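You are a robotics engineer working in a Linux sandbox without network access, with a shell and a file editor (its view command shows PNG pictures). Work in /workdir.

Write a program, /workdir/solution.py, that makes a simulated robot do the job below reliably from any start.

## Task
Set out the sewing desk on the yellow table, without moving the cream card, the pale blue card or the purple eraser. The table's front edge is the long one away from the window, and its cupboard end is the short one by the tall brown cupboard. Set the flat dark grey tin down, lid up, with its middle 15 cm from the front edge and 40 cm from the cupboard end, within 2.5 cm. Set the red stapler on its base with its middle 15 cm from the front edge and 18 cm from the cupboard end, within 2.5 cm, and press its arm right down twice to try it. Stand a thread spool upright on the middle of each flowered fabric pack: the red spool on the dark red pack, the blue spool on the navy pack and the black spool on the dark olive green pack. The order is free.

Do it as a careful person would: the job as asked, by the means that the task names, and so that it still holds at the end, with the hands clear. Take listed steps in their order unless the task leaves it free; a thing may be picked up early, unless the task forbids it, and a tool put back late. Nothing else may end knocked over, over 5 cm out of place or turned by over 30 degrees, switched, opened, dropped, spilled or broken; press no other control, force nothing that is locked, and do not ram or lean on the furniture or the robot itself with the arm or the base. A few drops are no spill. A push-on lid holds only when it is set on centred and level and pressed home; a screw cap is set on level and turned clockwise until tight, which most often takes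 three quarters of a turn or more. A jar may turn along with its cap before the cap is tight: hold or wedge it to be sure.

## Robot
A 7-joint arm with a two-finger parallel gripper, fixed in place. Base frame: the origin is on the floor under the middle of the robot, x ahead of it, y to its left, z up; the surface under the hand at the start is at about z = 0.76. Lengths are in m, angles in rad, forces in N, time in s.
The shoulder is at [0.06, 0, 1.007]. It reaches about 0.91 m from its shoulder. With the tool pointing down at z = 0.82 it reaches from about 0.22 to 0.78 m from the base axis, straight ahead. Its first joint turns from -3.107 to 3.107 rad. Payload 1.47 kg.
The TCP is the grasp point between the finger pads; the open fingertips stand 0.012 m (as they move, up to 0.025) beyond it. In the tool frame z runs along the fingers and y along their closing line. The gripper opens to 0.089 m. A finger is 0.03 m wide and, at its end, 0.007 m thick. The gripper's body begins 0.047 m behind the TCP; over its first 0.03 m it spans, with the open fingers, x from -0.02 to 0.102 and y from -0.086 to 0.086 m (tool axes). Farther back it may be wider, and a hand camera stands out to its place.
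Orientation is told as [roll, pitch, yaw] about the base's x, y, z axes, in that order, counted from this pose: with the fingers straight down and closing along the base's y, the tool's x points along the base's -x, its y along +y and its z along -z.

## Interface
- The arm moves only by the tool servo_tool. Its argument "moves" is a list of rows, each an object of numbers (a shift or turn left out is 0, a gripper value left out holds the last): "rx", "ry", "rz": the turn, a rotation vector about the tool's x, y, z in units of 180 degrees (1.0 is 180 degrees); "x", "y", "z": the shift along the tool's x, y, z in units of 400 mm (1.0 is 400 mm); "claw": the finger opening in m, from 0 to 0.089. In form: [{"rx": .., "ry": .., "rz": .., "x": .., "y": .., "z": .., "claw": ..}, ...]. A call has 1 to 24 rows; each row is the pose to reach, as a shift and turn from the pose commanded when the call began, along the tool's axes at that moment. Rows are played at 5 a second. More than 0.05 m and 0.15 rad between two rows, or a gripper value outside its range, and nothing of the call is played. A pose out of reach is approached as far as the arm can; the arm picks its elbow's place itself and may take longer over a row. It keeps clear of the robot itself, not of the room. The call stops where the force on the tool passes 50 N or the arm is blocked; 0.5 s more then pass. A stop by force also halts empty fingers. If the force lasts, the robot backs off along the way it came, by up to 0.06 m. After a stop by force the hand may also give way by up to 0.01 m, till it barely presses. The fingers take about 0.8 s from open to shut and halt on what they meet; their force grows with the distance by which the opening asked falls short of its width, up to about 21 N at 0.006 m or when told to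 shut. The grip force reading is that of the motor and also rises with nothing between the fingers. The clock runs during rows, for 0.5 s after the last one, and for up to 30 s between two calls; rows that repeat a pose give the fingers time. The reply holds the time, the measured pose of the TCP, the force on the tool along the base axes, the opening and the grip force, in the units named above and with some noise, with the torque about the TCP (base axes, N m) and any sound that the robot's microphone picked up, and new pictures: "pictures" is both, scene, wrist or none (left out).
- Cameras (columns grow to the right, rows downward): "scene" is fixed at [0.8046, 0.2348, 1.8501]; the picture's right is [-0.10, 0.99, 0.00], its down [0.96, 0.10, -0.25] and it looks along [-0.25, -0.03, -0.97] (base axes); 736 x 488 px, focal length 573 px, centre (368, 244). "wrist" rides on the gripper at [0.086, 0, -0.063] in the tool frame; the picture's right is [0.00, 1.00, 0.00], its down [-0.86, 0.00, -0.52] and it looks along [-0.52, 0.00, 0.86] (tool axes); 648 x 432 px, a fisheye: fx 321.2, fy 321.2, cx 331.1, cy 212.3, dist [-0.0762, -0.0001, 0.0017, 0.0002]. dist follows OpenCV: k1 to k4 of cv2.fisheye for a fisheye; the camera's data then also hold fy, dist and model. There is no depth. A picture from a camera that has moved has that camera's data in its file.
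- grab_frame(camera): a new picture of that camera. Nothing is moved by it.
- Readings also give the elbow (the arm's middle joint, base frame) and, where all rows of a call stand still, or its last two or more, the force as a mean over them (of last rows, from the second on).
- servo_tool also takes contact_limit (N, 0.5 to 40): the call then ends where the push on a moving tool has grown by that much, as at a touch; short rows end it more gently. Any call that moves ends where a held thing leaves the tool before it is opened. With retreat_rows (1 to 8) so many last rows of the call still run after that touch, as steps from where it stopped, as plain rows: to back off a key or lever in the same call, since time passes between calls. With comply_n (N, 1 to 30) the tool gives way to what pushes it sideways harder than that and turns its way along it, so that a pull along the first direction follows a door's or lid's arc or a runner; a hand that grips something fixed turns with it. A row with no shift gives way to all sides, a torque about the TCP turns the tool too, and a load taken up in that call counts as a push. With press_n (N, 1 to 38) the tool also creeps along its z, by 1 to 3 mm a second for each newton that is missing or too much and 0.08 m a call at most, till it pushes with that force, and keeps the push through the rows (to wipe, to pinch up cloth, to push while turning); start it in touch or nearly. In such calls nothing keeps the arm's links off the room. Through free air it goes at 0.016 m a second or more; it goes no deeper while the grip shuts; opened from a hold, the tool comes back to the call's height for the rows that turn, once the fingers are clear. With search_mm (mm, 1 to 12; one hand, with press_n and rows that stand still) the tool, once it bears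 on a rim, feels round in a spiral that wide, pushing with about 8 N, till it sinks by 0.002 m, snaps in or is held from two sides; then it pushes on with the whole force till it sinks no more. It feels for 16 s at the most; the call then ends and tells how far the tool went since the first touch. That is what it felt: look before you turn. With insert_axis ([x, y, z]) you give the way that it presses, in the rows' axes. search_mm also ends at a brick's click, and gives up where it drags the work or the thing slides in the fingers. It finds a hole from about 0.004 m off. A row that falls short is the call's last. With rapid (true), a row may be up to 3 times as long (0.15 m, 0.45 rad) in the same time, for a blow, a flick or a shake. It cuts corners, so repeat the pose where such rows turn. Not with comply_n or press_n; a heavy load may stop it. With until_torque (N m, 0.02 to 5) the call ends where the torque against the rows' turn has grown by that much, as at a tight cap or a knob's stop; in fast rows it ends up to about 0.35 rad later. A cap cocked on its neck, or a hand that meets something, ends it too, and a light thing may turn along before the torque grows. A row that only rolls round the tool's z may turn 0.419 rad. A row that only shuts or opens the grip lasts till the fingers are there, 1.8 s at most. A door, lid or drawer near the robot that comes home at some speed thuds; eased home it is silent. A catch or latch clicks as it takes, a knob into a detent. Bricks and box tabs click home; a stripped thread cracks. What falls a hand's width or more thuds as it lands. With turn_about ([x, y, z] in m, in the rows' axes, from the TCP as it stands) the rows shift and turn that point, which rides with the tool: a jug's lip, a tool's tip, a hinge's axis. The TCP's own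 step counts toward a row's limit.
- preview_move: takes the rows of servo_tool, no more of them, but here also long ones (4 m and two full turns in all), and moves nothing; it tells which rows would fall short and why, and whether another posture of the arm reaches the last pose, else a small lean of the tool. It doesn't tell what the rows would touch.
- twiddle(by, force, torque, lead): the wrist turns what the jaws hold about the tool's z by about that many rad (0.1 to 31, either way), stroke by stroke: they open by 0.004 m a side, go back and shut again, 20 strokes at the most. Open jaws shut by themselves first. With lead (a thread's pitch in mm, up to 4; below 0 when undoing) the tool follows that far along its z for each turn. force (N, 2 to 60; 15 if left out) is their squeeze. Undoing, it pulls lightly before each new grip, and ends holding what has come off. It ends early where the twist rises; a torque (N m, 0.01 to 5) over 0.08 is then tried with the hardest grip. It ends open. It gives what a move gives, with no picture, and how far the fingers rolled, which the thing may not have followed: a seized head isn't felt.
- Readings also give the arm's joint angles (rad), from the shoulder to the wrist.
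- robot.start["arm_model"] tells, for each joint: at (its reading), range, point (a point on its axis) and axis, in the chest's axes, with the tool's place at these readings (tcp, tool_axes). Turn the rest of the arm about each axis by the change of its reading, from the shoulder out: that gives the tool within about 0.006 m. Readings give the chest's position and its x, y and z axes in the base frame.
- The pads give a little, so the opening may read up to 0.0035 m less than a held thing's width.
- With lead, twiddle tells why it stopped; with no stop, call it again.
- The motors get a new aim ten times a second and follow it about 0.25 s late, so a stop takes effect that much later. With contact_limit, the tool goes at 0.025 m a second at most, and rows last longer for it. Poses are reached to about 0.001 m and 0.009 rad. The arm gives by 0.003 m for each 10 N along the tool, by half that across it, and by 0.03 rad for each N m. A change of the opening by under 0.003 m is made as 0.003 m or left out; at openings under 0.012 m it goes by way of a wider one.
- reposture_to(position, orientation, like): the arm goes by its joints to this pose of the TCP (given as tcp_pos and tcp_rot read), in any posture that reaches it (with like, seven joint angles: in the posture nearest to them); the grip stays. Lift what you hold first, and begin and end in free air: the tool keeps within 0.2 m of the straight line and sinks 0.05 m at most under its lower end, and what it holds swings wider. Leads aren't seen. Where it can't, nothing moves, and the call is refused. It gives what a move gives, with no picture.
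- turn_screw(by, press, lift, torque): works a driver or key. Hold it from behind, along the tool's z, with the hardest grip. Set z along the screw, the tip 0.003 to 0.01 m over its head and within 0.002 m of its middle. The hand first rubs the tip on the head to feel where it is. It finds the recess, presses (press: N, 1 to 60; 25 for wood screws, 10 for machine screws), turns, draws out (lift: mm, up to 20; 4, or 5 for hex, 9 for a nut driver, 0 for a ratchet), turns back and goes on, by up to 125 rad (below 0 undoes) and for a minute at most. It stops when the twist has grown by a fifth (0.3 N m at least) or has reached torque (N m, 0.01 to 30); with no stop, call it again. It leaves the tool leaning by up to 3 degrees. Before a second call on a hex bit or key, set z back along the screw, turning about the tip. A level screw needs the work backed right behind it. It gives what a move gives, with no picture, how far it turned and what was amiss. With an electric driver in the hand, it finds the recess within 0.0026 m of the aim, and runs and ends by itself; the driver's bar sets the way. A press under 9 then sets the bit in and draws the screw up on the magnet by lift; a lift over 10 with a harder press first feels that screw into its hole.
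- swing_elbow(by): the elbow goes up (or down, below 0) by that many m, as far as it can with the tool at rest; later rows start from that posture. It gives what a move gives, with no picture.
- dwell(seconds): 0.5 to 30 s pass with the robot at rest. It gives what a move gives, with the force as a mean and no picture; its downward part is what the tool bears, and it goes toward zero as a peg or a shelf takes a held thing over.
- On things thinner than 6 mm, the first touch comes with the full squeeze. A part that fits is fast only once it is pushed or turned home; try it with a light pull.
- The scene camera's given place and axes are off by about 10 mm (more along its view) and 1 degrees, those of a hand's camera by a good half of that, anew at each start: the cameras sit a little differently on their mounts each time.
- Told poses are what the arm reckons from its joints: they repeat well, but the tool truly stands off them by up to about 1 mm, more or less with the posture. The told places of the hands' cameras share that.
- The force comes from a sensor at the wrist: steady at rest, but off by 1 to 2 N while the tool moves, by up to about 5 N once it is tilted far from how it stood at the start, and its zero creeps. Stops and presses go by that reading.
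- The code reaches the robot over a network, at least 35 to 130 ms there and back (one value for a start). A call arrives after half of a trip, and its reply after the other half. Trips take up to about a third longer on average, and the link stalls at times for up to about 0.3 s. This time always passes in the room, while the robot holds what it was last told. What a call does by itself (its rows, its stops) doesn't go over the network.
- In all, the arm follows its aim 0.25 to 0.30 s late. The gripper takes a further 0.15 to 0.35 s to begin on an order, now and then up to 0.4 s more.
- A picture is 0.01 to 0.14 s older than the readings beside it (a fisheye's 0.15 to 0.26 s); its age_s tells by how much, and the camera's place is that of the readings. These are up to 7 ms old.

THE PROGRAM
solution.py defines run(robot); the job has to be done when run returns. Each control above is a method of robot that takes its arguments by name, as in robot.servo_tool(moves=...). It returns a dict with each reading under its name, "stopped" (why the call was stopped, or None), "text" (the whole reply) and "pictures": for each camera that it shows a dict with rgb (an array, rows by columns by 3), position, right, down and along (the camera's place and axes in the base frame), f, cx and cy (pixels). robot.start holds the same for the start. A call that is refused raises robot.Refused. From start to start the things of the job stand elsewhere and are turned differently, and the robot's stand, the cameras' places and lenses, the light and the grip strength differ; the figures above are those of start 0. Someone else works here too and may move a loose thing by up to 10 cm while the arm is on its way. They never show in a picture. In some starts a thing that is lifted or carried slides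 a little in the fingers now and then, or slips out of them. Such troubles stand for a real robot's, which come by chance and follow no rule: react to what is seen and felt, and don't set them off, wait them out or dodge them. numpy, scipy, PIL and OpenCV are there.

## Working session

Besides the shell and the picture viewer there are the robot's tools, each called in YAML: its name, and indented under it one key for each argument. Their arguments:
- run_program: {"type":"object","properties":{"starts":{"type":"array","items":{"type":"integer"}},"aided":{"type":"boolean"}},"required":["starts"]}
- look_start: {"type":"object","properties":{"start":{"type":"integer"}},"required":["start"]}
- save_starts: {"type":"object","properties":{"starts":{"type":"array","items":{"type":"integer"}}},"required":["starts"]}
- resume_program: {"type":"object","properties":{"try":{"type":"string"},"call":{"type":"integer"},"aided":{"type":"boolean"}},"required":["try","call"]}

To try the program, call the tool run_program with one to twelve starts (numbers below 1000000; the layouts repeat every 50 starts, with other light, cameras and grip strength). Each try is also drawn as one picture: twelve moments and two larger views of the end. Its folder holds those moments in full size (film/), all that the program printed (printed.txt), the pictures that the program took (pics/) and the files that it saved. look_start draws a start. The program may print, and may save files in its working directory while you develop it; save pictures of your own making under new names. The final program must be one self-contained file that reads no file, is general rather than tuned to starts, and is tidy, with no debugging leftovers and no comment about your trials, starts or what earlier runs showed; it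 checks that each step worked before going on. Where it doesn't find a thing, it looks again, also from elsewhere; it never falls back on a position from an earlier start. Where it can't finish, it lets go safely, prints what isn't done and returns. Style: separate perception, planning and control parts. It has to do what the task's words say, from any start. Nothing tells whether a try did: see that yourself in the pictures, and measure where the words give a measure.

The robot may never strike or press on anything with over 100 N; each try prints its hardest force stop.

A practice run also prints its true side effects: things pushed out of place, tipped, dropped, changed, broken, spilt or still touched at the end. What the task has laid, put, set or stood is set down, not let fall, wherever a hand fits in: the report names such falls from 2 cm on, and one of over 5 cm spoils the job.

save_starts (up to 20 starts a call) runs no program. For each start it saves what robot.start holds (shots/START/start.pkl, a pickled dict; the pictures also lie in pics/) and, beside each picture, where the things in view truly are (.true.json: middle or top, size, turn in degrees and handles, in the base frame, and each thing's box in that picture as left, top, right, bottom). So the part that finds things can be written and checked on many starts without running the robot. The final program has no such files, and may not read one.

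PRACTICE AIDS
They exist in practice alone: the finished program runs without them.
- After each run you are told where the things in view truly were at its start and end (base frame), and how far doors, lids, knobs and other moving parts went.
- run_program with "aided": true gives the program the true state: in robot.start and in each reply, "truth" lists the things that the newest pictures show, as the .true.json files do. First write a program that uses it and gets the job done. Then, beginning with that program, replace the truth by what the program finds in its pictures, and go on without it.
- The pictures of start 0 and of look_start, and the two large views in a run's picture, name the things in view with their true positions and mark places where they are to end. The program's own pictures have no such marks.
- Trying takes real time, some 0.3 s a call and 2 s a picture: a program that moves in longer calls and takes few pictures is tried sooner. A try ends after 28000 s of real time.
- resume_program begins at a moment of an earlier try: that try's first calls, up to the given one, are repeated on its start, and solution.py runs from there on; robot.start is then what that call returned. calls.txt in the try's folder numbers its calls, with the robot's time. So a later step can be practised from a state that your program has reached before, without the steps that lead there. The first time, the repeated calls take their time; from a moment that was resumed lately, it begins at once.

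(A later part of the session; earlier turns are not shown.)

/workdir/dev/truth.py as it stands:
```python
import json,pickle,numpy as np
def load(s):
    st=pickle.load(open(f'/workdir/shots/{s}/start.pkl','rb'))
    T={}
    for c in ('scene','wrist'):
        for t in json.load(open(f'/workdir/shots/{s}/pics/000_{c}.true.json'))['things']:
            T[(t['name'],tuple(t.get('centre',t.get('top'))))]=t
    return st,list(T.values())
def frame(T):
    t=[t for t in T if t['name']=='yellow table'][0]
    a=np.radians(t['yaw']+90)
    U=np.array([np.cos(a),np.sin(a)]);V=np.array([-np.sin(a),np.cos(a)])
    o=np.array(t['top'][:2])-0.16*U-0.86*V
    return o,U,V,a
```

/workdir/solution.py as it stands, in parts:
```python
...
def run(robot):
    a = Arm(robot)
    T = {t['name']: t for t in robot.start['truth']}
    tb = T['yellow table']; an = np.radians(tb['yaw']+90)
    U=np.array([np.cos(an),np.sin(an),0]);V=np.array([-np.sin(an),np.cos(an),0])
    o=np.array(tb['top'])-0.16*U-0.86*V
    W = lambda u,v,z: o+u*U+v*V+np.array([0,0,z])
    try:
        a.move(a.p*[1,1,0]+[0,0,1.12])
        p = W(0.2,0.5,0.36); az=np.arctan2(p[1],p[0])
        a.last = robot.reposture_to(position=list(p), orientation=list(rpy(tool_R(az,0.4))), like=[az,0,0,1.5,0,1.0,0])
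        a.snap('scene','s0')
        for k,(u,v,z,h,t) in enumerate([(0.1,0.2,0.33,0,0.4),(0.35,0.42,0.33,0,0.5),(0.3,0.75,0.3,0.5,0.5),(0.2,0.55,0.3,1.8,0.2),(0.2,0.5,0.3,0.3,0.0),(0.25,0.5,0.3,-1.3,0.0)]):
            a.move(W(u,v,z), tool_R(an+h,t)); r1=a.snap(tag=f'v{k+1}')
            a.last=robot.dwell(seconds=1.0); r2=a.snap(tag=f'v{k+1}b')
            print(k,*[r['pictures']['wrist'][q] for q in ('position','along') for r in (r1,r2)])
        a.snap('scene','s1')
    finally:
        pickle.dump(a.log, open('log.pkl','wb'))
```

View /workdir/dev/m.png

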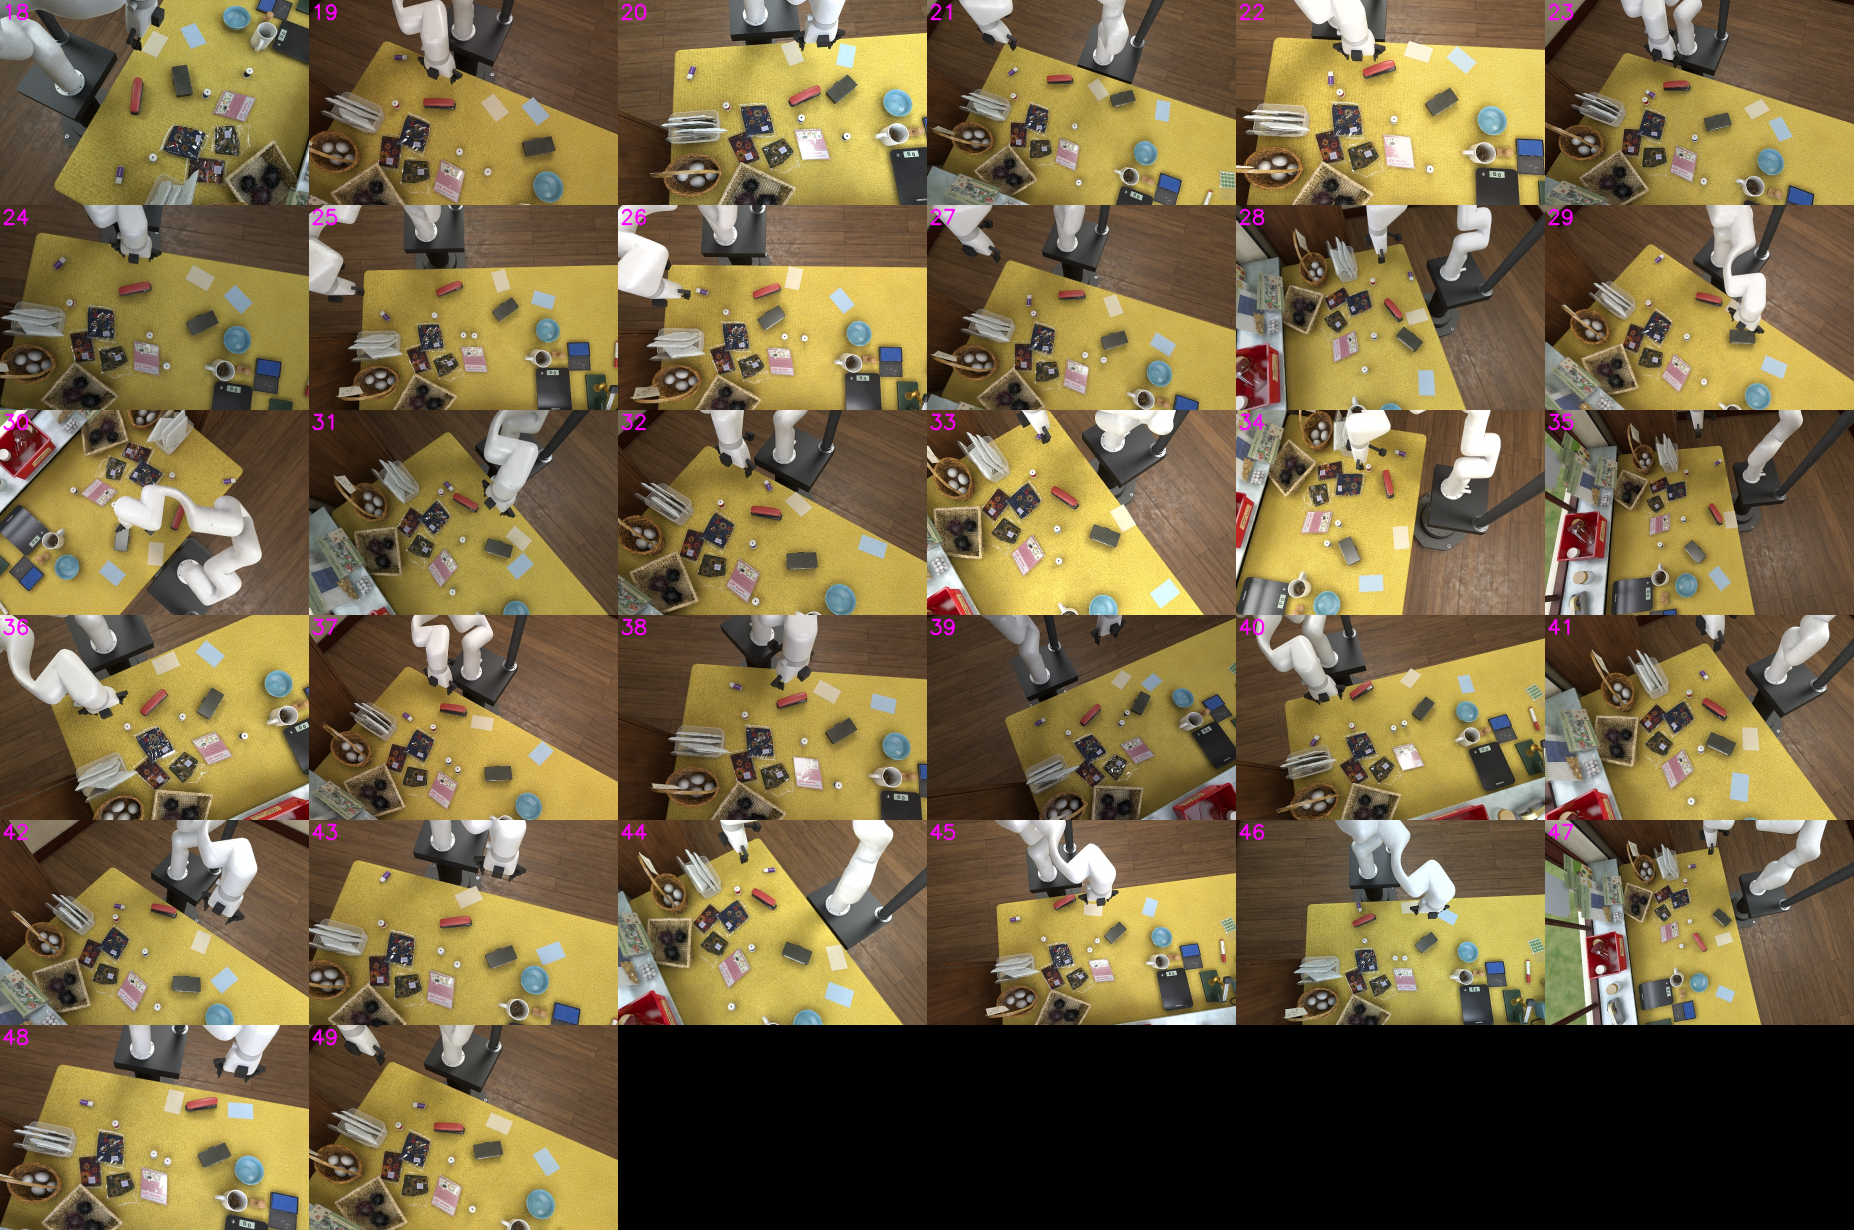

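```bash
cd /workdir; mkdir -p parts; cat > parts/a_head.py <<'E'
"""Sets out the sewing desk: the tin, the stapler (tried twice) and three spools on their fabric packs.

Parts: geometry, perception (pictures -> things), planning (things -> poses and paths),
control (poses -> robot calls) and the job that ties them together. Base frame, metres, radians.
"""
import itertools
from dataclasses import dataclass, field

import cv2
import numpy as np
from scipy import ndimage
from scipy.optimize import least_squares, minimize
from scipy.spatial.transform import Rotation

TABLE_Z = 0.76
UP = np.array([0.0, 0.0, 1.0])


# ======================================================================================
# Geometry
# ======================================================================================

FINGERS_DOWN = np.diag([-1.0, 1.0, -1.0])


def wrap(angle):
    return (angle + np.pi) % (2 * np.pi) - np.pi


def unit(vector):
    return vector / (np.linalg.norm(vector, axis=-1, keepdims=True) + 1e-12)


def direction(angle):
    return np.array([np.cos(angle), np.sin(angle), 0.0])


def bearing(vector):
    return float(np.arctan2(vector[1], vector[0]))


def at_height(point, z):
    return np.array([point[0], point[1], z])


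def gap(a, b):
    """Distance between two points as seen from above."""
    return float(np.hypot(a[0] - b[0], a[1] - b[1]))


def turn(rotation_vector):
    return cv2.Rodrigues(np.asarray(rotation_vector, float))[0]


@dataclass(frozen=True)
class Pose:
    """A tool pose. The hand camera is on the side of `heading`; a positive `tilt` points the
    fingers that way and raises the camera; `lean` tips the tool along its closing line."""
    point: np.ndarray
    heading: float
    tilt: float = 0.0
    lean: float = 0.0

    @staticmethod
    def read(reading):
        roll, pitch, yaw = reading["tcp_rot"]
        return Pose(np.array(reading["tcp_pos"], float), wrap(yaw + np.pi), pitch, roll)

    @property
    def angles(self):
        return [float(self.lean), float(self.tilt), float(wrap(self.heading - np.pi))]

    @property
    def axes(self):
        return Rotation.from_euler("xyz", self.angles).as_matrix() @ FINGERS_DOWN

    @property
    def twist(self):
        """Heading counted from straight outwards; the last joint cannot pass through +-pi."""
        return wrap(self.heading - bearing(self.point))

    def at(self, point):
        return Pose(np.asarray(point, float), self.heading, self.tilt, self.lean)

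    def raised(self, height):
        return self.at(self.point + height * UP)

    def toward(self, other, share):
        point = self.point + share * (other.point - self.point)
        span = self.twist - other.twist - wrap(bearing(other.point) - bearing(self.point))
        return Pose(point, self.heading - share * span,
                    self.tilt + share * (other.tilt - self.tilt),
                    self.lean + share * (other.lean - self.lean))


@dataclass(frozen=True)
class Table:
    """The table's frame: u runs in from the front edge, v along it from the cupboard end."""
    corner: np.ndarray
    angle: float

    @property
    def axes(self):
        return np.array([direction(self.angle), direction(self.angle + np.pi / 2), UP])

    def to_base(self, uvh):
        return self.corner + np.asarray(uvh, float) @ self.axes

    def from_base(self, points):
        return (np.asarray(points, float) - self.corner) @ self.axes.T

    def grid(self, u_range, v_range, step, height=0.0):
        u, v = np.meshgrid(np.arange(*u_range, step), np.arange(*v_range, step), indexing="ij")
        return self.to_base(np.stack([u, v, np.full_like(u, height)], -1))

E
cat > parts/b_view.py <<'E'

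# ======================================================================================
# Perception: pictures, the table and the cameras' true mounting
# ======================================================================================

CLOTH_TINT = np.array([-0.135, -0.77])      # log(G/R) and log(B/G) of the cloth in white light
WORK_U, WORK_V = (-0.04, 0.72), (-0.04, 1.12)


def tint_of(rgb):
    logs = np.log(rgb + 2.0)
    return np.stack([logs[..., 1] - logs[..., 0], logs[..., 2] - logs[..., 1]], -1)


def disc(radius):
    return cv2.getStructuringElement(cv2.MORPH_ELLIPSE, (2 * radius + 1,) * 2)


def morph(mask, operation, radius):
    return cv2.morphologyEx(mask.astype(np.uint8), operation, disc(radius)) > 0


class View:
    """A picture with its camera model, its colours balanced and scaled on the cloth."""

    def __init__(self, picture, mount_error=np.zeros(6)):
        self.told_place = np.array(picture["position"], float)
        left, _, right = np.linalg.svd(np.array([picture[k] for k in ("right", "down", "along")], float).T)
        self.told_axes = left @ right
        self.focal = np.array([picture["f"], picture.get("fy", picture["f"])], float)
        self.centre = np.array([picture["cx"], picture["cy"]], float)
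        self.fisheye = picture.get("model") == "fisheye"
        self.distortion = np.append(np.asarray(picture["dist"], float)[::-1], 1.0) if self.fisheye else None
        self.remount(mount_error)
        self._balance(np.asarray(picture["rgb"], np.float32))

    def remount(self, error):
        self.place = self.told_place + self.told_axes @ error[:3]
        self.axes = self.told_axes @ turn(error[3:])

    def _balance(self, rgb):
        smooth = cv2.GaussianBlur(rgb, (0, 0), 0.8)
        tint = tint_of(smooth)
        cloth_tint, cloth = CLOTH_TINT, np.ones(rgb.shape[:2], bool)
        for spread in ((0.25, 0.3), (0.1, 0.2), (0.05, 0.15)):
            near = (np.abs(tint - cloth_tint) < spread).all(-1) & (smooth[..., 1] > 50)
            if near.sum() > 500:
                cloth, cloth_tint = near, np.median(tint[near], axis=0)
        cast = cloth_tint - CLOTH_TINT
        gains = np.exp([cast[0], 0.0, -cast[1]]) / np.median(smooth[..., 1][cloth])
        self.colour = (rgb * gains).astype(np.float32)
        self.smooth = (smooth * gains).astype(np.float32)
        self.tint = (tint - cast).astype(np.float32)
        off = self.tint - CLOTH_TINT
        clipped = smooth[..., 0] > 245
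        self.cloth = (((np.abs(off[..., 0]) < 0.075) | (clipped & (np.abs(off[..., 0]) < 0.16)))
                      & (np.abs(off[..., 1]) < 0.3) & (self.smooth[..., 1] > 0.3))
        self.size = np.array(rgb.shape[1::-1])

    def project(self, points):
        local = (points - self.place) @ self.axes
        if not self.fisheye:
            return self.centre + self.focal * local[..., :2] / np.maximum(local[..., 2:], 1e-3)
        radius = np.hypot(local[..., 0], local[..., 1]) + 1e-12
        angle = np.arctan2(radius, local[..., 2])
        bent = angle * np.polyval(self.distortion, np.minimum(angle, 1.6) ** 2)
        return self.centre + self.focal * local[..., :2] * (bent / radius)[..., None]

    def rays(self, pixels):
        flat = (np.asarray(pixels, float) - self.centre) / self.focal
        if not self.fisheye:
            return unit(np.concatenate([flat, np.ones_like(flat[..., :1])], -1)) @ self.axes.T
        bent = np.linalg.norm(flat, axis=-1, keepdims=True) + 1e-12
        angle = bent
        for _ in range(6):
            angle = bent / np.polyval(self.distortion, angle ** 2)
        return np.concatenate([flat * np.sin(angle) / bent, np.cos(angle)], -1) @ self.axes.T

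    def ground(self, pixels, z=TABLE_Z):
        rays = self.rays(pixels)
        return self.place + rays * ((z - self.place[2]) / np.minimum(rays[..., 2:], -0.05))

    def sample(self, image, points):
        """Values of `image` where the points show; zero outside the picture."""
        pixels = self.project(points).astype(np.float32)
        rows = pixels.reshape(-1, pixels.shape[-2], 2)
        values = cv2.remap(image.astype(np.float32, copy=False), rows, None, cv2.INTER_LINEAR)
        return values.reshape(pixels.shape[:-1] + image.shape[2:])

    def steepness(self, points):
        """Sine of the angle at which the camera looks down on the points."""
        return unit(self.place - points)[..., 2]


def outline_of_cloth(view):
    """Points on the table's plane where the cloth ends within the picture."""
    cloth = morph(view.cloth, cv2.MORPH_OPEN, 3)
    contours = cv2.findContours(cloth.astype(np.uint8), cv2.RETR_EXTERNAL, cv2.CHAIN_APPROX_NONE)[0]
    pixels = [c[:, 0] for c in contours if cv2.contourArea(c) > 0.02 * cloth.size]
    if not pixels:
        return np.empty((0, 3))
    pixels = np.concatenate(pixels)
    points = view.ground(pixels[((pixels > 2) & (pixels < view.size - 3)).all(1)])
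    return points[view.steepness(points) > 0.55]


def find_table(views):
    """The front edge is the straight bound of the cloth that faces the robot; seen from
    there, the cupboard end is the bound to the right. None if either doesn't show."""
    points = np.concatenate([outline_of_cloth(view) for view in views])
    if len(points) < 200:
        return None

    def bound(angle):
        depth = points @ direction(angle)
        counts, edges = np.histogram(depth, depth.min() + np.arange(0, 0.08, 0.004))
        counts = np.convolve(counts, [1, 1, 1], "same")
        return edges[counts.argmax()] + 0.002, counts.max()

    fits = [(angle, *bound(angle), *bound(angle + np.pi / 2)) for angle in np.radians(np.arange(-90, 90, 0.5))]
    fits = [fit for fit in fits if fit[1] > 0.05 and fit[2] > 80 and fit[4] > 30]
    if not fits:
        return None
    angle, front, _, end, _ = max(fits, key=lambda fit: fit[2] + fit[4])
    return Table(front * direction(angle) + end * direction(angle + np.pi / 2) + TABLE_Z * UP, angle)


def edge_points(view, table, across):
    """Places (u, v) on the front edge (across=0) or the cupboard end (across=1)."""
    along = np.arange(0.05, (0.95, 0.32)[across], 0.004)
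    offsets = np.arange(-0.035, 0.035, 0.0005)
    uvh = np.zeros((len(along), len(offsets), 3))
    uvh[..., across], uvh[..., 1 - across] = offsets, along[:, None]
    points = table.to_base(uvh)
    cloth = view.sample(view.cloth, points) > 0.5
    light = view.sample(view.colour[..., 1], points)
    inward = table.from_base(view.place)[across]
    found = []
    for row, steep in enumerate(view.steepness(points[:, len(offsets) // 2])):
        first = cloth[row].argmax()
        if steep < 0.7 or inward < 0 or not 12 < first < len(offsets) - 24 or not cloth[row, first:first + 24].all():
            continue
        profile = light[row, first - 12:first + 12]
        outer, inner = profile[:4].mean(), profile[-6:].mean()
        if outer > 0.6 * inner:
            continue
        rise = np.clip((profile - outer) / (inner - outer), 0, 1)
        place = np.empty(2)
        place[across], place[1 - across] = offsets[first + 12] - 0.0005 * (rise.sum() + 0.5), along[row]
        found.append(place)
    return np.reshape(found, (-1, 2))


def refine_table(table, views):
    """Fits the two edges to calibrated close views. None if they show too little of one."""
    front, end = (np.concatenate([edge_points(view, table, k) for view in views]) for k in (0, 1))
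    if len(front) < 60 or len(end) < 20:
        return None

    def misfit(x):
        return np.concatenate([front[:, 0] + x[2] * front[:, 1] - x[0], end[:, 1] - x[2] * end[:, 0] - x[1]])

    u, v, angle = least_squares(misfit, [np.median(front[:, 0]), np.median(end[:, 1]), 0.0],
                                loss="soft_l1", f_scale=0.0005).x
    return Table(table.to_base([u, v, 0.0]), table.angle + angle)


def weave_matches(views, table, reach):
    """Pixel pairs that show the same spot of the cloth's weave in two views."""
    step, half = 0.0015, 16
    grid = table.grid(WORK_U, WORK_V, step)
    weaves, bare = [], []
    for view in views:
        light = np.log(view.sample(view.colour[..., :2].sum(-1), grid) + 0.05)
        weaves.append(cv2.GaussianBlur(light, (0, 0), 1.0) - cv2.GaussianBlur(light, (0, 0), 4.0))
        cloth = view.sample(view.cloth, grid) * (view.steepness(grid) > 0.62)
        bare.append(cv2.blur(cloth.astype(np.float32), (2 * half + 8,) * 2) > 0.98)

    def peak(a, b, c):
        return 0.5 * (a - c) / (a - 2 * b + c - 1e-9)

    matches, wide = [], half + reach
    spots = list(itertools.product(*(range(wide, n - wide - 1, 24) for n in grid.shape[:2])))
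    for i, j in itertools.combinations(range(len(views)), 2):
        here, there = [], []
        for a, b in spots:
            if not (bare[i][a, b] and bare[j][a, b]):
                continue
            scores = cv2.matchTemplate(weaves[j][a - wide:a + wide + 1, b - wide:b + wide + 1],
                                       weaves[i][a - half:a + half + 1, b - half:b + half + 1], cv2.TM_CCOEFF_NORMED)
            row, col = np.unravel_index(scores.argmax(), scores.shape)
            if scores[row, col] > 0.55 and 0 < min(row, col) and max(row, col) < 2 * reach:
                shift = [row - reach + peak(*scores[row - 1:row + 2, col]),
                         col - reach + peak(*scores[row, col - 1:col + 2]), 0.0]
                here.append(grid[a, b])
                there.append(grid[a, b] + step * np.array(shift) @ table.axes)
        if here:
            matches.append((i, j, views[i].project(np.array(here)), views[j].project(np.array(there))))
    return matches


def calibrate(views, table):
    """Finds how both cameras truly sit, so that all views agree on the cloth, and corrects the views."""
    errors = np.zeros(12)
    likely = np.array([0.006] * 3 + [0.01] * 3 + [0.012] * 3 + [0.02] * 3)

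    def remount(x):
        for view in views:
            view.remount(x[:6] if view.fisheye else x[6:])

    for reach in (26, 5):
        matches = weave_matches(views, table, reach)

        def misfit(x):
            remount(x)
            return np.concatenate([1000 * (views[i].ground(a) - views[j].ground(b))[:, :2].ravel()
                                   for i, j, a, b in matches] + [x / likely])

        errors = least_squares(misfit, errors, loss="soft_l1", f_scale=0.5, x_scale=0.01).x
        remount(errors)
    return {"wrist": errors[:6], "scene": errors[6:]}

E
cat > parts/e_control.py <<'E'

# ======================================================================================
# Control
# ======================================================================================

OPEN = 0.089


class Arm:
    """Turns poses into rows and keeps track of the pose that was last commanded."""

    def __init__(self, robot):
        self.robot = robot
        self.reading = robot.start
        self.aim = self.pose

    @property
    def pose(self):
        return Pose.read(self.reading)

    @property
    def width(self):
        return self.reading["gripper_width"]

    @property
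    def force(self):
        return np.array(self.reading["ft_force"], float)

    def rows(self, poses, claw=None):
        origin, axes = self.aim.point, self.aim.axes
        rows = []
        for pose in poses:
            shift = (pose.point - origin) @ axes / 0.4
            spin = Rotation.from_matrix(axes.T @ pose.axes).as_rotvec() / np.pi
            rows.append(dict(zip(("x", "y", "z", "rx", "ry", "rz"), map(float, (*shift, *spin)))))
            if claw is not None:
                rows[-1]["claw"] = float(claw)
        return rows

    def play(self, poses, claw=None, **options):
        """Plays the poses as rows; returns why the robot stopped, or None."""
        for first in range(0, len(poses), 22):
            batch = poses[first:first + 22]
            self.reading = self.robot.servo_tool(moves=self.rows(batch, claw), **options)
            stopped, pose = self.reading["stopped"], self.pose
            if stopped or np.linalg.norm(pose.point - batch[-1].point) > 0.01:
                straight = np.allclose(self.aim.axes, batch[-1].axes, atol=1e-6)
                self.aim = self.aim.at(pose.point) if straight and "measured one" not in str(stopped) else pose
                return stopped or "the arm fell short"
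            self.aim = batch[-1]
        return None

    def follow(self, waypoints, claw=None, pace=1.0, settle=1, **options):
        """Moves through the waypoints, easing in and out; `pace` scales the speed."""
        stops = [self.aim, *waypoints]
        lengths = [max(np.linalg.norm(b.point - a.point) / 0.045,
                       np.hypot(a.toward(b, 1.0).heading - a.heading,
                                abs(b.tilt - a.tilt) + abs(b.lean - a.lean)) / 0.135) / pace + 1e-6
                   for a, b in zip(stops, stops[1:])]
        marks = np.concatenate([[0.0], np.cumsum(lengths)])
        count = int(np.ceil(marks[-1] + 1.3))
        speeds = np.minimum(np.minimum(np.arange(1, count + 1), np.arange(count, 0, -1)) / 1.7, 1.0)
        while marks[-1] > speeds.sum():
            speeds = np.insert(speeds, len(speeds) // 2, 1.0)
        poses = []
        for mark in np.cumsum(speeds) * marks[-1] / speeds.sum():
            leg = min(np.searchsorted(marks, mark), len(lengths)) - 1
            poses.append(stops[leg].toward(stops[leg + 1], min((mark - marks[leg]) / lengths[leg], 1.0)))
        return self.play(poses + [stops[-1]] * settle, claw, **options)

    def move(self, pose, **options):
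        return self.follow([pose], **options)

    def feel(self, pose, force):
        """Moves slowly to the pose; stops, and returns why, where it meets something."""
        count = int(np.ceil(np.linalg.norm(pose.point - self.aim.point) / 0.02)) or 1
        return self.play([self.aim.toward(pose, (k + 1) / count) for k in range(count)], contact_limit=force)

    def grip(self, claw):
        self.play([self.aim] * 3, claw)

    def picture(self, camera):
        return self.robot.grab_frame(camera=camera)["pictures"][camera]

E
cat > dev/exp4.py <<'E'
import pickle
LOOKOUTS = [(0.13,0.15,0.40,-0.3,0.45),(0.40,0.34,0.46,0.0,0.54),(0.48,0.54,0.40,0.3,0.56),(0.36,0.78,0.40,0.7,0.54),(0.14,0.66,0.38,1.9,0.2),(0.18,0.42,0.38,-1.2,0.1)]
def cam_pose(point, heading, tilt):
    p=Pose(np.zeros(3),heading,tilt); return p.at(point-p.axes@[0.086,0,-0.063])
def run(robot):
    a=Arm(robot); log=[]; T={}
    def snap(tag,cam='wrist'):
        r=robot.grab_frame(camera=cam)
        log.append(dict(tag=tag,cam=cam,pic=r['pictures'][cam],reading={k:v for k,v in a.reading.items() if k not in('pictures','truth')},truth=r['truth']))
        return r['truth']
    def get(tr,n,near=None):
        c=[t for t in tr if t['name']==n]
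        if near is not None: c.sort(key=lambda t:gap(t['centre'],near))
        return c[0] if c else None
    def rel(tag,n,near=None):
        t=get(snap(tag),n,a.pose.point)
        if t is None: print(tag,n,'unseen');return
        print(f"{tag:8s}{n[:7]} t{a.reading['t']} rel",np.round((np.array(t['centre'])-a.pose.point)@a.pose.axes*1000,1),'z',t['centre'][2],'yaw',round(np.degrees(wrap(np.radians(t['yaw'])-a.pose.heading))),'tilt',t['tilt'],'w',a.width,a.reading['finger_force'],'Fz',a.force[2])
        return t
    def chk(s):
        if s: print('  STOP',a.reading['t'],s[:150], '|', a.reading['text'].split('\n')[-2][:100])
        return s
    try:
        log.append(dict(tag='start',cam='scene',pic=robot.start['pictures']['scene'],truth=robot.start['truth']))
        tb=find_table([View(robot.start['pictures']['scene'])])
        chk(a.move(a.aim.at(at_height(a.aim.point,1.13))))
        for k,(u,v,h,hd,t) in enumerate(LOOKOUTS):
            p=cam_pose(tb.to_base([u,v,h]),tb.angle+hd,t)
            if k==0:
                q=p.at(at_height(p.point,1.13))
                a.reading=robot.reposture_to(position=q.point.tolist(),orientation=q.angles,like=[bearing(q.point),-0.4,0,2.0,0,1.0,-q.twist]); a.aim=q
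            chk(a.move(p,settle=4)); tr=snap(f'v{k}')
            if k in(0,3): tr=snap(f's{k}','scene')
        allt=[t for l in log for t in l['truth']]
        truetb=get(allt,'yellow table'); an=np.radians(truetb['yaw']+90)
        tb=Table(np.array(truetb['top'])-0.16*direction(an)-0.86*direction(an+np.pi/2),an)
        def transfer(n,c,zg,claw,goal,tilt,hgoal,zc):
            t=get(allt[::-1],n,c); c=np.array(t['centre'])
            for it in range(3):
                h=bearing(c) if n=='thread spool' else np.radians(t['yaw'])
                if abs(wrap(h-bearing(c)))>np.pi/2: h+=np.pi
                P=Pose(at_height(c,zg),h,tilt)
                chk(a.follow([a.aim.at(at_height(a.aim.point,max(0.92,a.aim.point[2]))),P.at(at_height(c,0.92)),P.raised(0.08)],claw=claw,settle=3))
                t=get(snap('pre '+n),n,c)
                if t is None: return
                if gap(t['centre'],c)<0.003: break
                print('  MOVED',n,c,t['centre'],a.reading['t']); c=np.array(t['centre'])
            chk(a.feel(P,8)); a.grip(0); rel('grip',n)
            chk(a.move(P.raised(zc),pace=0.5,settle=2)); rel('lift',n)
            G=Pose(at_height(goal,zg+goal[2]-0.76),hgoal if hgoal is not None else h,tilt)
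            s=chk(a.move(G.at(at_height(goal,zg+zc)),pace=0.6,settle=2)); rel('carry',n)
            if s: snap('lost','scene')
            else:
                chk(a.feel(G.raised(-0.015),2) or 'no touch') ; rel('set',n)
            a.grip(claw); chk(a.move(a.aim.raised(0.09),settle=3)); rel('left',n)
        e=get(allt,'eraser'); g=tb.to_base([0.15,0.18,0])
        if gap(e['centre'],g)<0.11: g=tb.to_base([0.15,0.03+0.0,0]) if False else tb.to_base([0.05 if tb.from_base(e['centre'])[0]>0.13 else 0.22,0.18,0])
        transfer('stapler',None,0.796,0.065,g,0,an-np.pi/2,0.04)
        transfer('button tin',None,0.782,OPEN,tb.to_base([0.13,0.42,0]),0,None,0.03)
        sp=sorted({tuple(t['centre'][:2]) for t in log[1]['truth']+log[3]['truth']+log[4]['truth']+log[5]['truth'] if t['name']=='thread spool'},key=lambda c:tb.from_base([*c,0])[1])
        pk=lambda n:np.array(get(allt[::-1],n+' fabric pack')['centre'])+[0,0,0.007]
        transfer('thread spool',sp[-1],0.795,0.05,pk('olive'),0.7,an+0.2,0.055)
        transfer('thread spool',sp[-2],0.795,0.05,pk('navy'),0.35,an+0.2,0.055)
        chk(a.move(a.aim.raised(0.1),settle=3)); snap('end'); snap('end','scene')
    finally:
        pickle.dump(log,open('log.pkl','wb'))
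E
cat > dev/t_table.py <<'E'
import sys;sys.path.insert(0,'/workdir/dev')
exec(open('parts/a_head.py').read()+open('parts/b_view.py').read())
import truth
E=[]
for s in range(50):
    st,T=truth.load(s);o,U,V,a=truth.frame(T)
    tb=find_table([View(st['pictures']['scene'])])
    if tb is None: print(s,'none');continue
    E.append([*(1000*(tb.to_base([0.15,0.3,0])[:2]-(o+0.15*U+0.3*V))),np.degrees(tb.angle-a)])
E=np.array(E);print(E.mean(0),E.std(0),abs(E).max(0))
E
python3 dev/t_table.py; cat parts/a_head.py parts/b_view.py parts/e_control.py dev/exp4.py > solution.py
```

```text
[0.56754847 4.98429758 0.04      ] [16.04278559 18.39661396  0.54626001] [41.49421402 53.3861167   1.5       ]
```

run_program:
  starts: [0,1,3,4,6,7,8,10,11,12,13,14]
  aided: true

```text
start 0: the program ran to its end; ended at 117 s after 77 calls; force stops 0; side effects: none; picture: runs/010_start0/film.png
truly, at the start (base frame, m): button tin middle [0.549, 0.485, 0.771], turned -55.0 degrees; yellow table top [0.45, 0.52, 0.76], turned -90.0 degrees; stapler middle [0.516, 0.131, 0.776], turned -70.0 degrees; stapler arm middle [0.516, 0.13, 0.801], turned to -0.0 degrees (shut 0.0, open 9.0); thread spool middle [0.55, -0.06, 0.781], turned -90.0 degrees; red fabric pack middle [0.775, -0.035, 0.766], turned -72.0 degrees; thread spool middle [0.664, 0.195, 0.781], turned -102.0 degrees; navy fabric pack middle [0.663, 0.032, 0.773], turned -85.0 degrees; thread spool middle [0.648, 0.265, 0.781], turned 0.0 degrees; olive fabric pack middle [0.815, 0.117, 0.766], turned -68.0 degrees; cream gift card middle [0.394, 0.358, 0.76], turned 120.0 degrees; blue gift card middle [0.342, 0.539, 0.76], turned 1.0 degrees; eraser middle [0.336, -0.061, 0.766], turned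 163.0 degrees; button tin lid middle [0.549, 0.485, 0.788], turned to -0.0 degrees (shut 0.0, open 110.0)
truly, at the end (base frame, m): button tin middle [0.421, 0.081, 0.771], turned -55.0 degrees; yellow table top [0.45, 0.52, 0.76], turned -90.0 degrees; stapler middle [0.441, -0.159, 0.776], turned -90.0 degrees; stapler arm middle [0.441, -0.16, 0.801], turned to -0.0 degrees (shut 0.0, open 9.0); thread spool middle [0.55, -0.06, 0.781], turned -90.0 degrees; red fabric pack middle [0.775, -0.035, 0.766], turned -72.0 degrees; thread spool middle [0.665, 0.032, 0.789], turned -105.0 degrees; navy fabric pack middle [0.659, 0.033, 0.766]; thread spool middle [0.816, 0.115, 0.791], turned -14.0 degrees; olive fabric pack middle [0.815, 0.116, 0.765]; cream gift card middle [0.394, 0.358, 0.76], turned 120.0 degrees; blue gift card middle [0.342, 0.539, 0.76], turned 1.0 degrees; eraser middle [0.336, -0.061, 0.766], turned 163.0 degrees; colouring kit middle [0.713, -0.184, 0.891], turned -91.0 degrees; dream catcher kit middle [0.659, -0.214, 0.86], turned -90.0 degrees; scratch art kit middle [0.684, -0.218, 0.867], turned -91.0 degrees
truly, parts that move: stapler arm turns from 0 (shut) to 9 (open) degrees: -0 at the start, -0 to -0 on the way, -0 at the end; button tin lid turns from 0 (shut) to 110 (open) degrees: -0 at the start, -0 to 1.1 on the way, -0 at the end
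2
carry   stapler t40.8 rel [-0.4  0.1 21.9] z 0.814 yaw 0 tilt 2 w 0.0349 20.6 Fz -2.6
  STOP 43.2 stopped in row 3: the force on the tool changed by as much as was asked; the commanded pose now lies on the row's line, as far along as the tool got | chest axes: [[1.0, 0.0, 0.0], [0.0, 1.0, 0.0], [0.0, 0.0, 1.0]]
set     stapler t43.2 rel [-0.5  0.5 22.2] z 0.778 yaw 0 tilt 1 w 0.0349 21.5 Fz -2.4
left    stapler t47.1 rel [ -0.6  -1.  114.5] z 0.776 yaw 0 tilt 0 w 0.0645 0.1 Fz -0.1
grip    button  t61.6 rel [ 0.3  2.4 11.3] z 0.771 yaw 180 tilt 0 w 0.0703 21.0 Fz 0.0
lift    button  t63.3 rel [-0.3  2.5 11.4] z 0.801 yaw 180 tilt 0 w 0.0703 20.8 Fz -1.1
carry   button  t67.9 rel [ 0.2  3.2 12.2] z 0.8 yaw 180 tilt 1 w 0.0703 20.6 Fz -1.1
  STOP 70.2 stopped in row 3: the force on the tool changed by as much as was asked; the commanded pose now lies on the row's line, as far along as the tool got | chest axes: [[1.0, 0.0, 0.0], [0.0, 1.0, 0.0], [0.0, 0.0, 1.0]]
set     button  t70.2 rel [-0.3  3.1 11. ] z 0.771 yaw -180 tilt 0 w 0.0703 21.0 Fz -0.7
left    button  t74.0 rel [  0.4   2.6 101. ] z 0.771 yaw -180 tilt 0 w 0.0888 0.1 Fz -0.1
grip    thread  t84.6 rel [-8.9  0.5  9.7] z 0.782 yaw -22 tilt 0 w 0.0273 20.7 Fz -0.1
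lift    thread  t86.4 rel [-9.1  0.3 10.3] z 0.836 yaw -22 tilt 0 w 0.0273 21.3 Fz -0.3
carry   thread  t89.5 rel [-9.6 -0.3 10.2] z 0.836 yaw -25 tilt 0 w 0.0273 21.0 Fz -0.1
  STOP 92.2 stopped in row 3: the force on the tool changed by as much as was asked; the commanded pose now lies on the row's line, as far along as the tool got | chest axes: [[1.0, 0.0, 0.0], [0.0, 1.0, 0.0], [0.0, 0.0, 1.0]]
set     thread  t92.2 rel [-9.3  0.5 10.7] z 0.794 yaw -25 tilt 0 w 0.0273 20.8 Fz 0.0
left    thread  t96.1 rel [-68.7   2.1  81.8] z 0.791 yaw -26 tilt 7 w 0.05 0.1 Fz 0.0
grip    thread  t104.4 rel [-4.7  0.3 12.1] z 0.782 yaw -118 tilt 0 w 0.0273 21.1 Fz -0.1
lift    thread  t106.3 rel [-5.6  0.2 15.6] z 0.833 yaw -117 tilt 0 w 0.0273 20.9 Fz -0.2
carry   thread  t109.0 rel [-5.7  0.6 15.6] z 0.834 yaw -118 tilt 0 w 0.0273 20.9 Fz -0.1
  STOP 111.3 stopped in row 3: the force on the tool changed by as much as was asked; the commanded pose now lies on the row's line, as far along as the tool got | chest axes: [[1.0, 0.0, 0.0], [0.0, 1.0, 0.0], [0.0, 0.0, 1.0]]
set     thread  t111.3 rel [-5.7  0.7 15.3] z 0.802 yaw -118 tilt 0 w 0.0273 20.8 Fz -0.2
left    thread  t115.2 rel [-39.1   0.9 112.5] z 0.789 yaw -117 tilt 4 w 0.05 0.0 Fz -0.2

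start 1: the program ran to its end; ended at 131 s after 80 calls; force stops 0; side effects: none; picture: runs/010_start1/film.png
truly, at the start (base frame, m): button tin middle [0.527, 0.475, 0.771], turned -55.0 degrees; yellow table top [0.4, 0.52, 0.76], turned -90.0 degrees; stapler middle [0.378, 0.256, 0.776], turned -70.0 degrees; stapler arm middle [0.379, 0.255, 0.801], turned to -0.0 degrees (shut 0.0, open 9.0); thread spool middle [0.546, -0.093, 0.781], turned -88.0 degrees; red fabric pack middle [0.725, -0.035, 0.766], turned -72.0 degrees; thread spool middle [0.568, 0.247, 0.781], turned 158.0 degrees; navy fabric pack middle [0.613, 0.032, 0.773], turned -85.0 degrees; thread spool middle [0.714, 0.393, 0.781], turned -36.0 degrees; olive fabric pack middle [0.765, 0.116, 0.766], turned -68.0 degrees; cream gift card middle [0.327, 0.535, 0.76], turned -147.0 degrees; blue gift card middle [0.282, 0.683, 0.76], turned -127.0 degrees; eraser middle [0.436, -0.117, 0.766], turned 77.0 degrees; dream catcher kit middle [0.609, -0.214, 0.86], turned -90.0 degrees; scratch art kit middle [0.634, -0.218, 0.867], turned -91.0 degrees; colouring kit middle [0.663, -0.184, 0.891], turned -91.0 degrees
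truly, at the end (base frame, m): button tin middle [0.373, 0.082, 0.771], turned -55.0 degrees; yellow table top [0.4, 0.52, 0.76], turned -90.0 degrees; stapler middle [0.291, -0.16, 0.776], turned 90.0 degrees; stapler arm middle [0.291, -0.158, 0.801], turned to -0.0 degrees (shut 0.0, open 9.0); thread spool middle [0.546, -0.093, 0.781], turned -88.0 degrees; red fabric pack middle [0.725, -0.035, 0.766], turned -72.0 degrees; thread spool middle [0.615, 0.031, 0.789], turned 147.0 degrees; navy fabric pack middle [0.609, 0.033, 0.766]; thread spool middle [0.765, 0.115, 0.794], turned -53.0 degrees; olive fabric pack middle [0.765, 0.116, 0.766], turned -68.0 degrees; cream gift card middle [0.327, 0.535, 0.76], turned -147.0 degrees; blue gift card middle [0.282, 0.683, 0.76], turned -127.0 degrees; eraser middle [0.436, -0.117, 0.766], turned 77.0 degrees; colouring kit middle [0.663, -0.184, 0.891], turned -91.0 degrees; dream catcher kit middle [0.609, -0.214, 0.86], turned -90.0 degrees; scratch art kit middle [0.634, -0.218, 0.867], turned -91.0 degrees
truly, parts that move: stapler arm turns from 0 (shut) to 9 (open) degrees: -0 at the start, -0 to 0.5 on the way, -0 at the end; button tin lid turns from 0 (shut) to 110 (open) degrees: -0 at the start, -0 to 1 on the way, 0.1 at the end; kitchen scale tare button slides from 0 (shut) to 2 (open) mm: -0 at the start, -0 to -0 on the way, -0 at the end
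ry   stapler t53.7 rel [-0.4 -1.3 20.2] z 0.816 yaw 180 tilt 1 w 0.035 28.4 Fz -2.2
  STOP 56.3 stopped in row 3: the force on the tool changed by as much as was asked; the commanded pose now lies on the row's line, as far along as the tool got | chest axes: [[1.0, 0.0, 0.0], [0.0, 1.0, 0.0], [0.0, 0.0, 1.0]]
set     stapler t56.3 rel [-0.7 -0.8 19.2] z 0.777 yaw 180 tilt 1 w 0.035 28.1 Fz -0.7
left    stapler t60.2 rel [  0.6  -1.  109.8] z 0.776 yaw 180 tilt 0 w 0.0642 0.0 Fz -0.3
grip    button  t74.7 rel [-0.1  2.5 11.1] z 0.771 yaw -180 tilt 0 w 0.0703 27.8 Fz -0.2
lift    button  t76.3 rel [-0.4  3.4 12.1] z 0.8 yaw -180 tilt 1 w 0.0703 28.1 Fz -1.6
carry   button  t81.0 rel [-0.3  2.7 11.2] z 0.801 yaw -180 tilt 1 w 0.0703 27.7 Fz -1.4
  STOP 83.3 stopped in row 3: the force on the tool changed by as much as was asked; the commanded pose now lies on the row's line, as far along as the tool got | chest axes: [[1.0, 0.0, 0.0], [0.0, 1.0, 0.0], [0.0, 0.0, 1.0]]
set     button  t83.3 rel [-0.1  3.6 10.7] z 0.771 yaw -180 tilt 0 w 0.0703 27.7 Fz -0.4
left    button  t87.1 rel [  0.5   4.2 100.9] z 0.771 yaw -180 tilt 0 w 0.0885 0.1 Fz -0.5
grip    thread  t97.7 rel [-9.   0.8  9.8] z 0.782 yaw -65 tilt 0 w 0.0274 27.9 Fz 0.2
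lift    thread  t99.6 rel [-9.2  0.5 10.9] z 0.836 yaw -65 tilt 0 w 0.0274 27.9 Fz -0.1
carry   thread  t103.1 rel [-9.1  0.4 11. ] z 0.836 yaw -64 tilt 0 w 0.0274 27.6 Fz -0.4
  STOP 105.9 stopped in row 3: the force on the tool changed by as much as was asked; the commanded pose now lies on the row's line, as far along as the tool got | chest axes: [[1.0, 0.0, 0.0], [0.0, 1.0, 0.0], [0.0, 0.0, 1.0]]
set     thread  t105.9 rel [-9.   0.7 10.5] z 0.794 yaw -64 tilt 0 w 0.0274 28.2 Fz 0.3
left    thread  t109.6 rel [-66.7   0.5  79.4] z 0.794 yaw -64 tilt 0 w 0.0502 0.0 Fz 0.0
grip    thread  t118.1 rel [-4.7  0.1 12.5] z 0.782 yaw 134 tilt 0 w 0.027 27.6 Fz 0.1
lift    thread  t120.0 rel [-4.5  0.8 13. ] z 0.836 yaw 134 tilt 0 w 0.027 28.0 Fz -0.5
carry   thread  t123.0 rel [-4.9  0.9 13.1] z 0.836 yaw 135 tilt 0 w 0.027 27.4 Fz -0.5
  STOP 125.4 stopped in row 3: the force on the tool changed by as much as was asked; the commanded pose now lies on the row's line, as far along as the tool got | chest axes: [[1.0, 0.0, 0.0], [0.0, 1.0, 0.0], [0.0, 0.0, 1.0]]
set     thread  t125.4 rel [-4.8  0.7 12.4] z 0.802 yaw 135 tilt 0 w 0.027 28.1 Fz -0.4
left    thread  t129.1 rel [-38.4   1.7 110.9] z 0.789 yaw 136 tilt 5 w 0.0502 0.2 Fz -0.4

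start 3: the program ran to its end; ended at 129 s after 80 calls; force stops 0; side effects: spool tipped; picture: runs/010_start3/film.png
truly, at the start (base frame, m): button tin middle [0.506, 0.392, 0.771], turned -55.0 degrees; yellow table top [0.45, 0.52, 0.76], turned -90.0 degrees; stapler middle [0.409, 0.165, 0.776], turned -70.0 degrees; stapler arm middle [0.409, 0.164, 0.801], turned to -0.0 degrees (shut 0.0, open 9.0); thread spool middle [0.54, -0.023, 0.781], turned 82.0 degrees; red fabric pack middle [0.775, -0.035, 0.766], turned -72.0 degrees; thread spool middle [0.663, 0.265, 0.781], turned 67.0 degrees; navy fabric pack middle [0.663, 0.032, 0.773], turned -85.0 degrees; thread spool middle [0.675, 0.353, 0.781], turned 151.0 degrees; olive fabric pack middle [0.815, 0.117, 0.766], turned -68.0 degrees; cream gift card middle [0.344, 0.322, 0.76], turned 12.0 degrees; blue gift card middle [0.464, 0.531, 0.76], turned 102.0 degrees; eraser middle [0.375, -0.13, 0.766], turned -61.0 degrees; button tin lid middle [0.506, 0.392, 0.788], turned to -0.0 degrees (shut 0.0, open 110.0)
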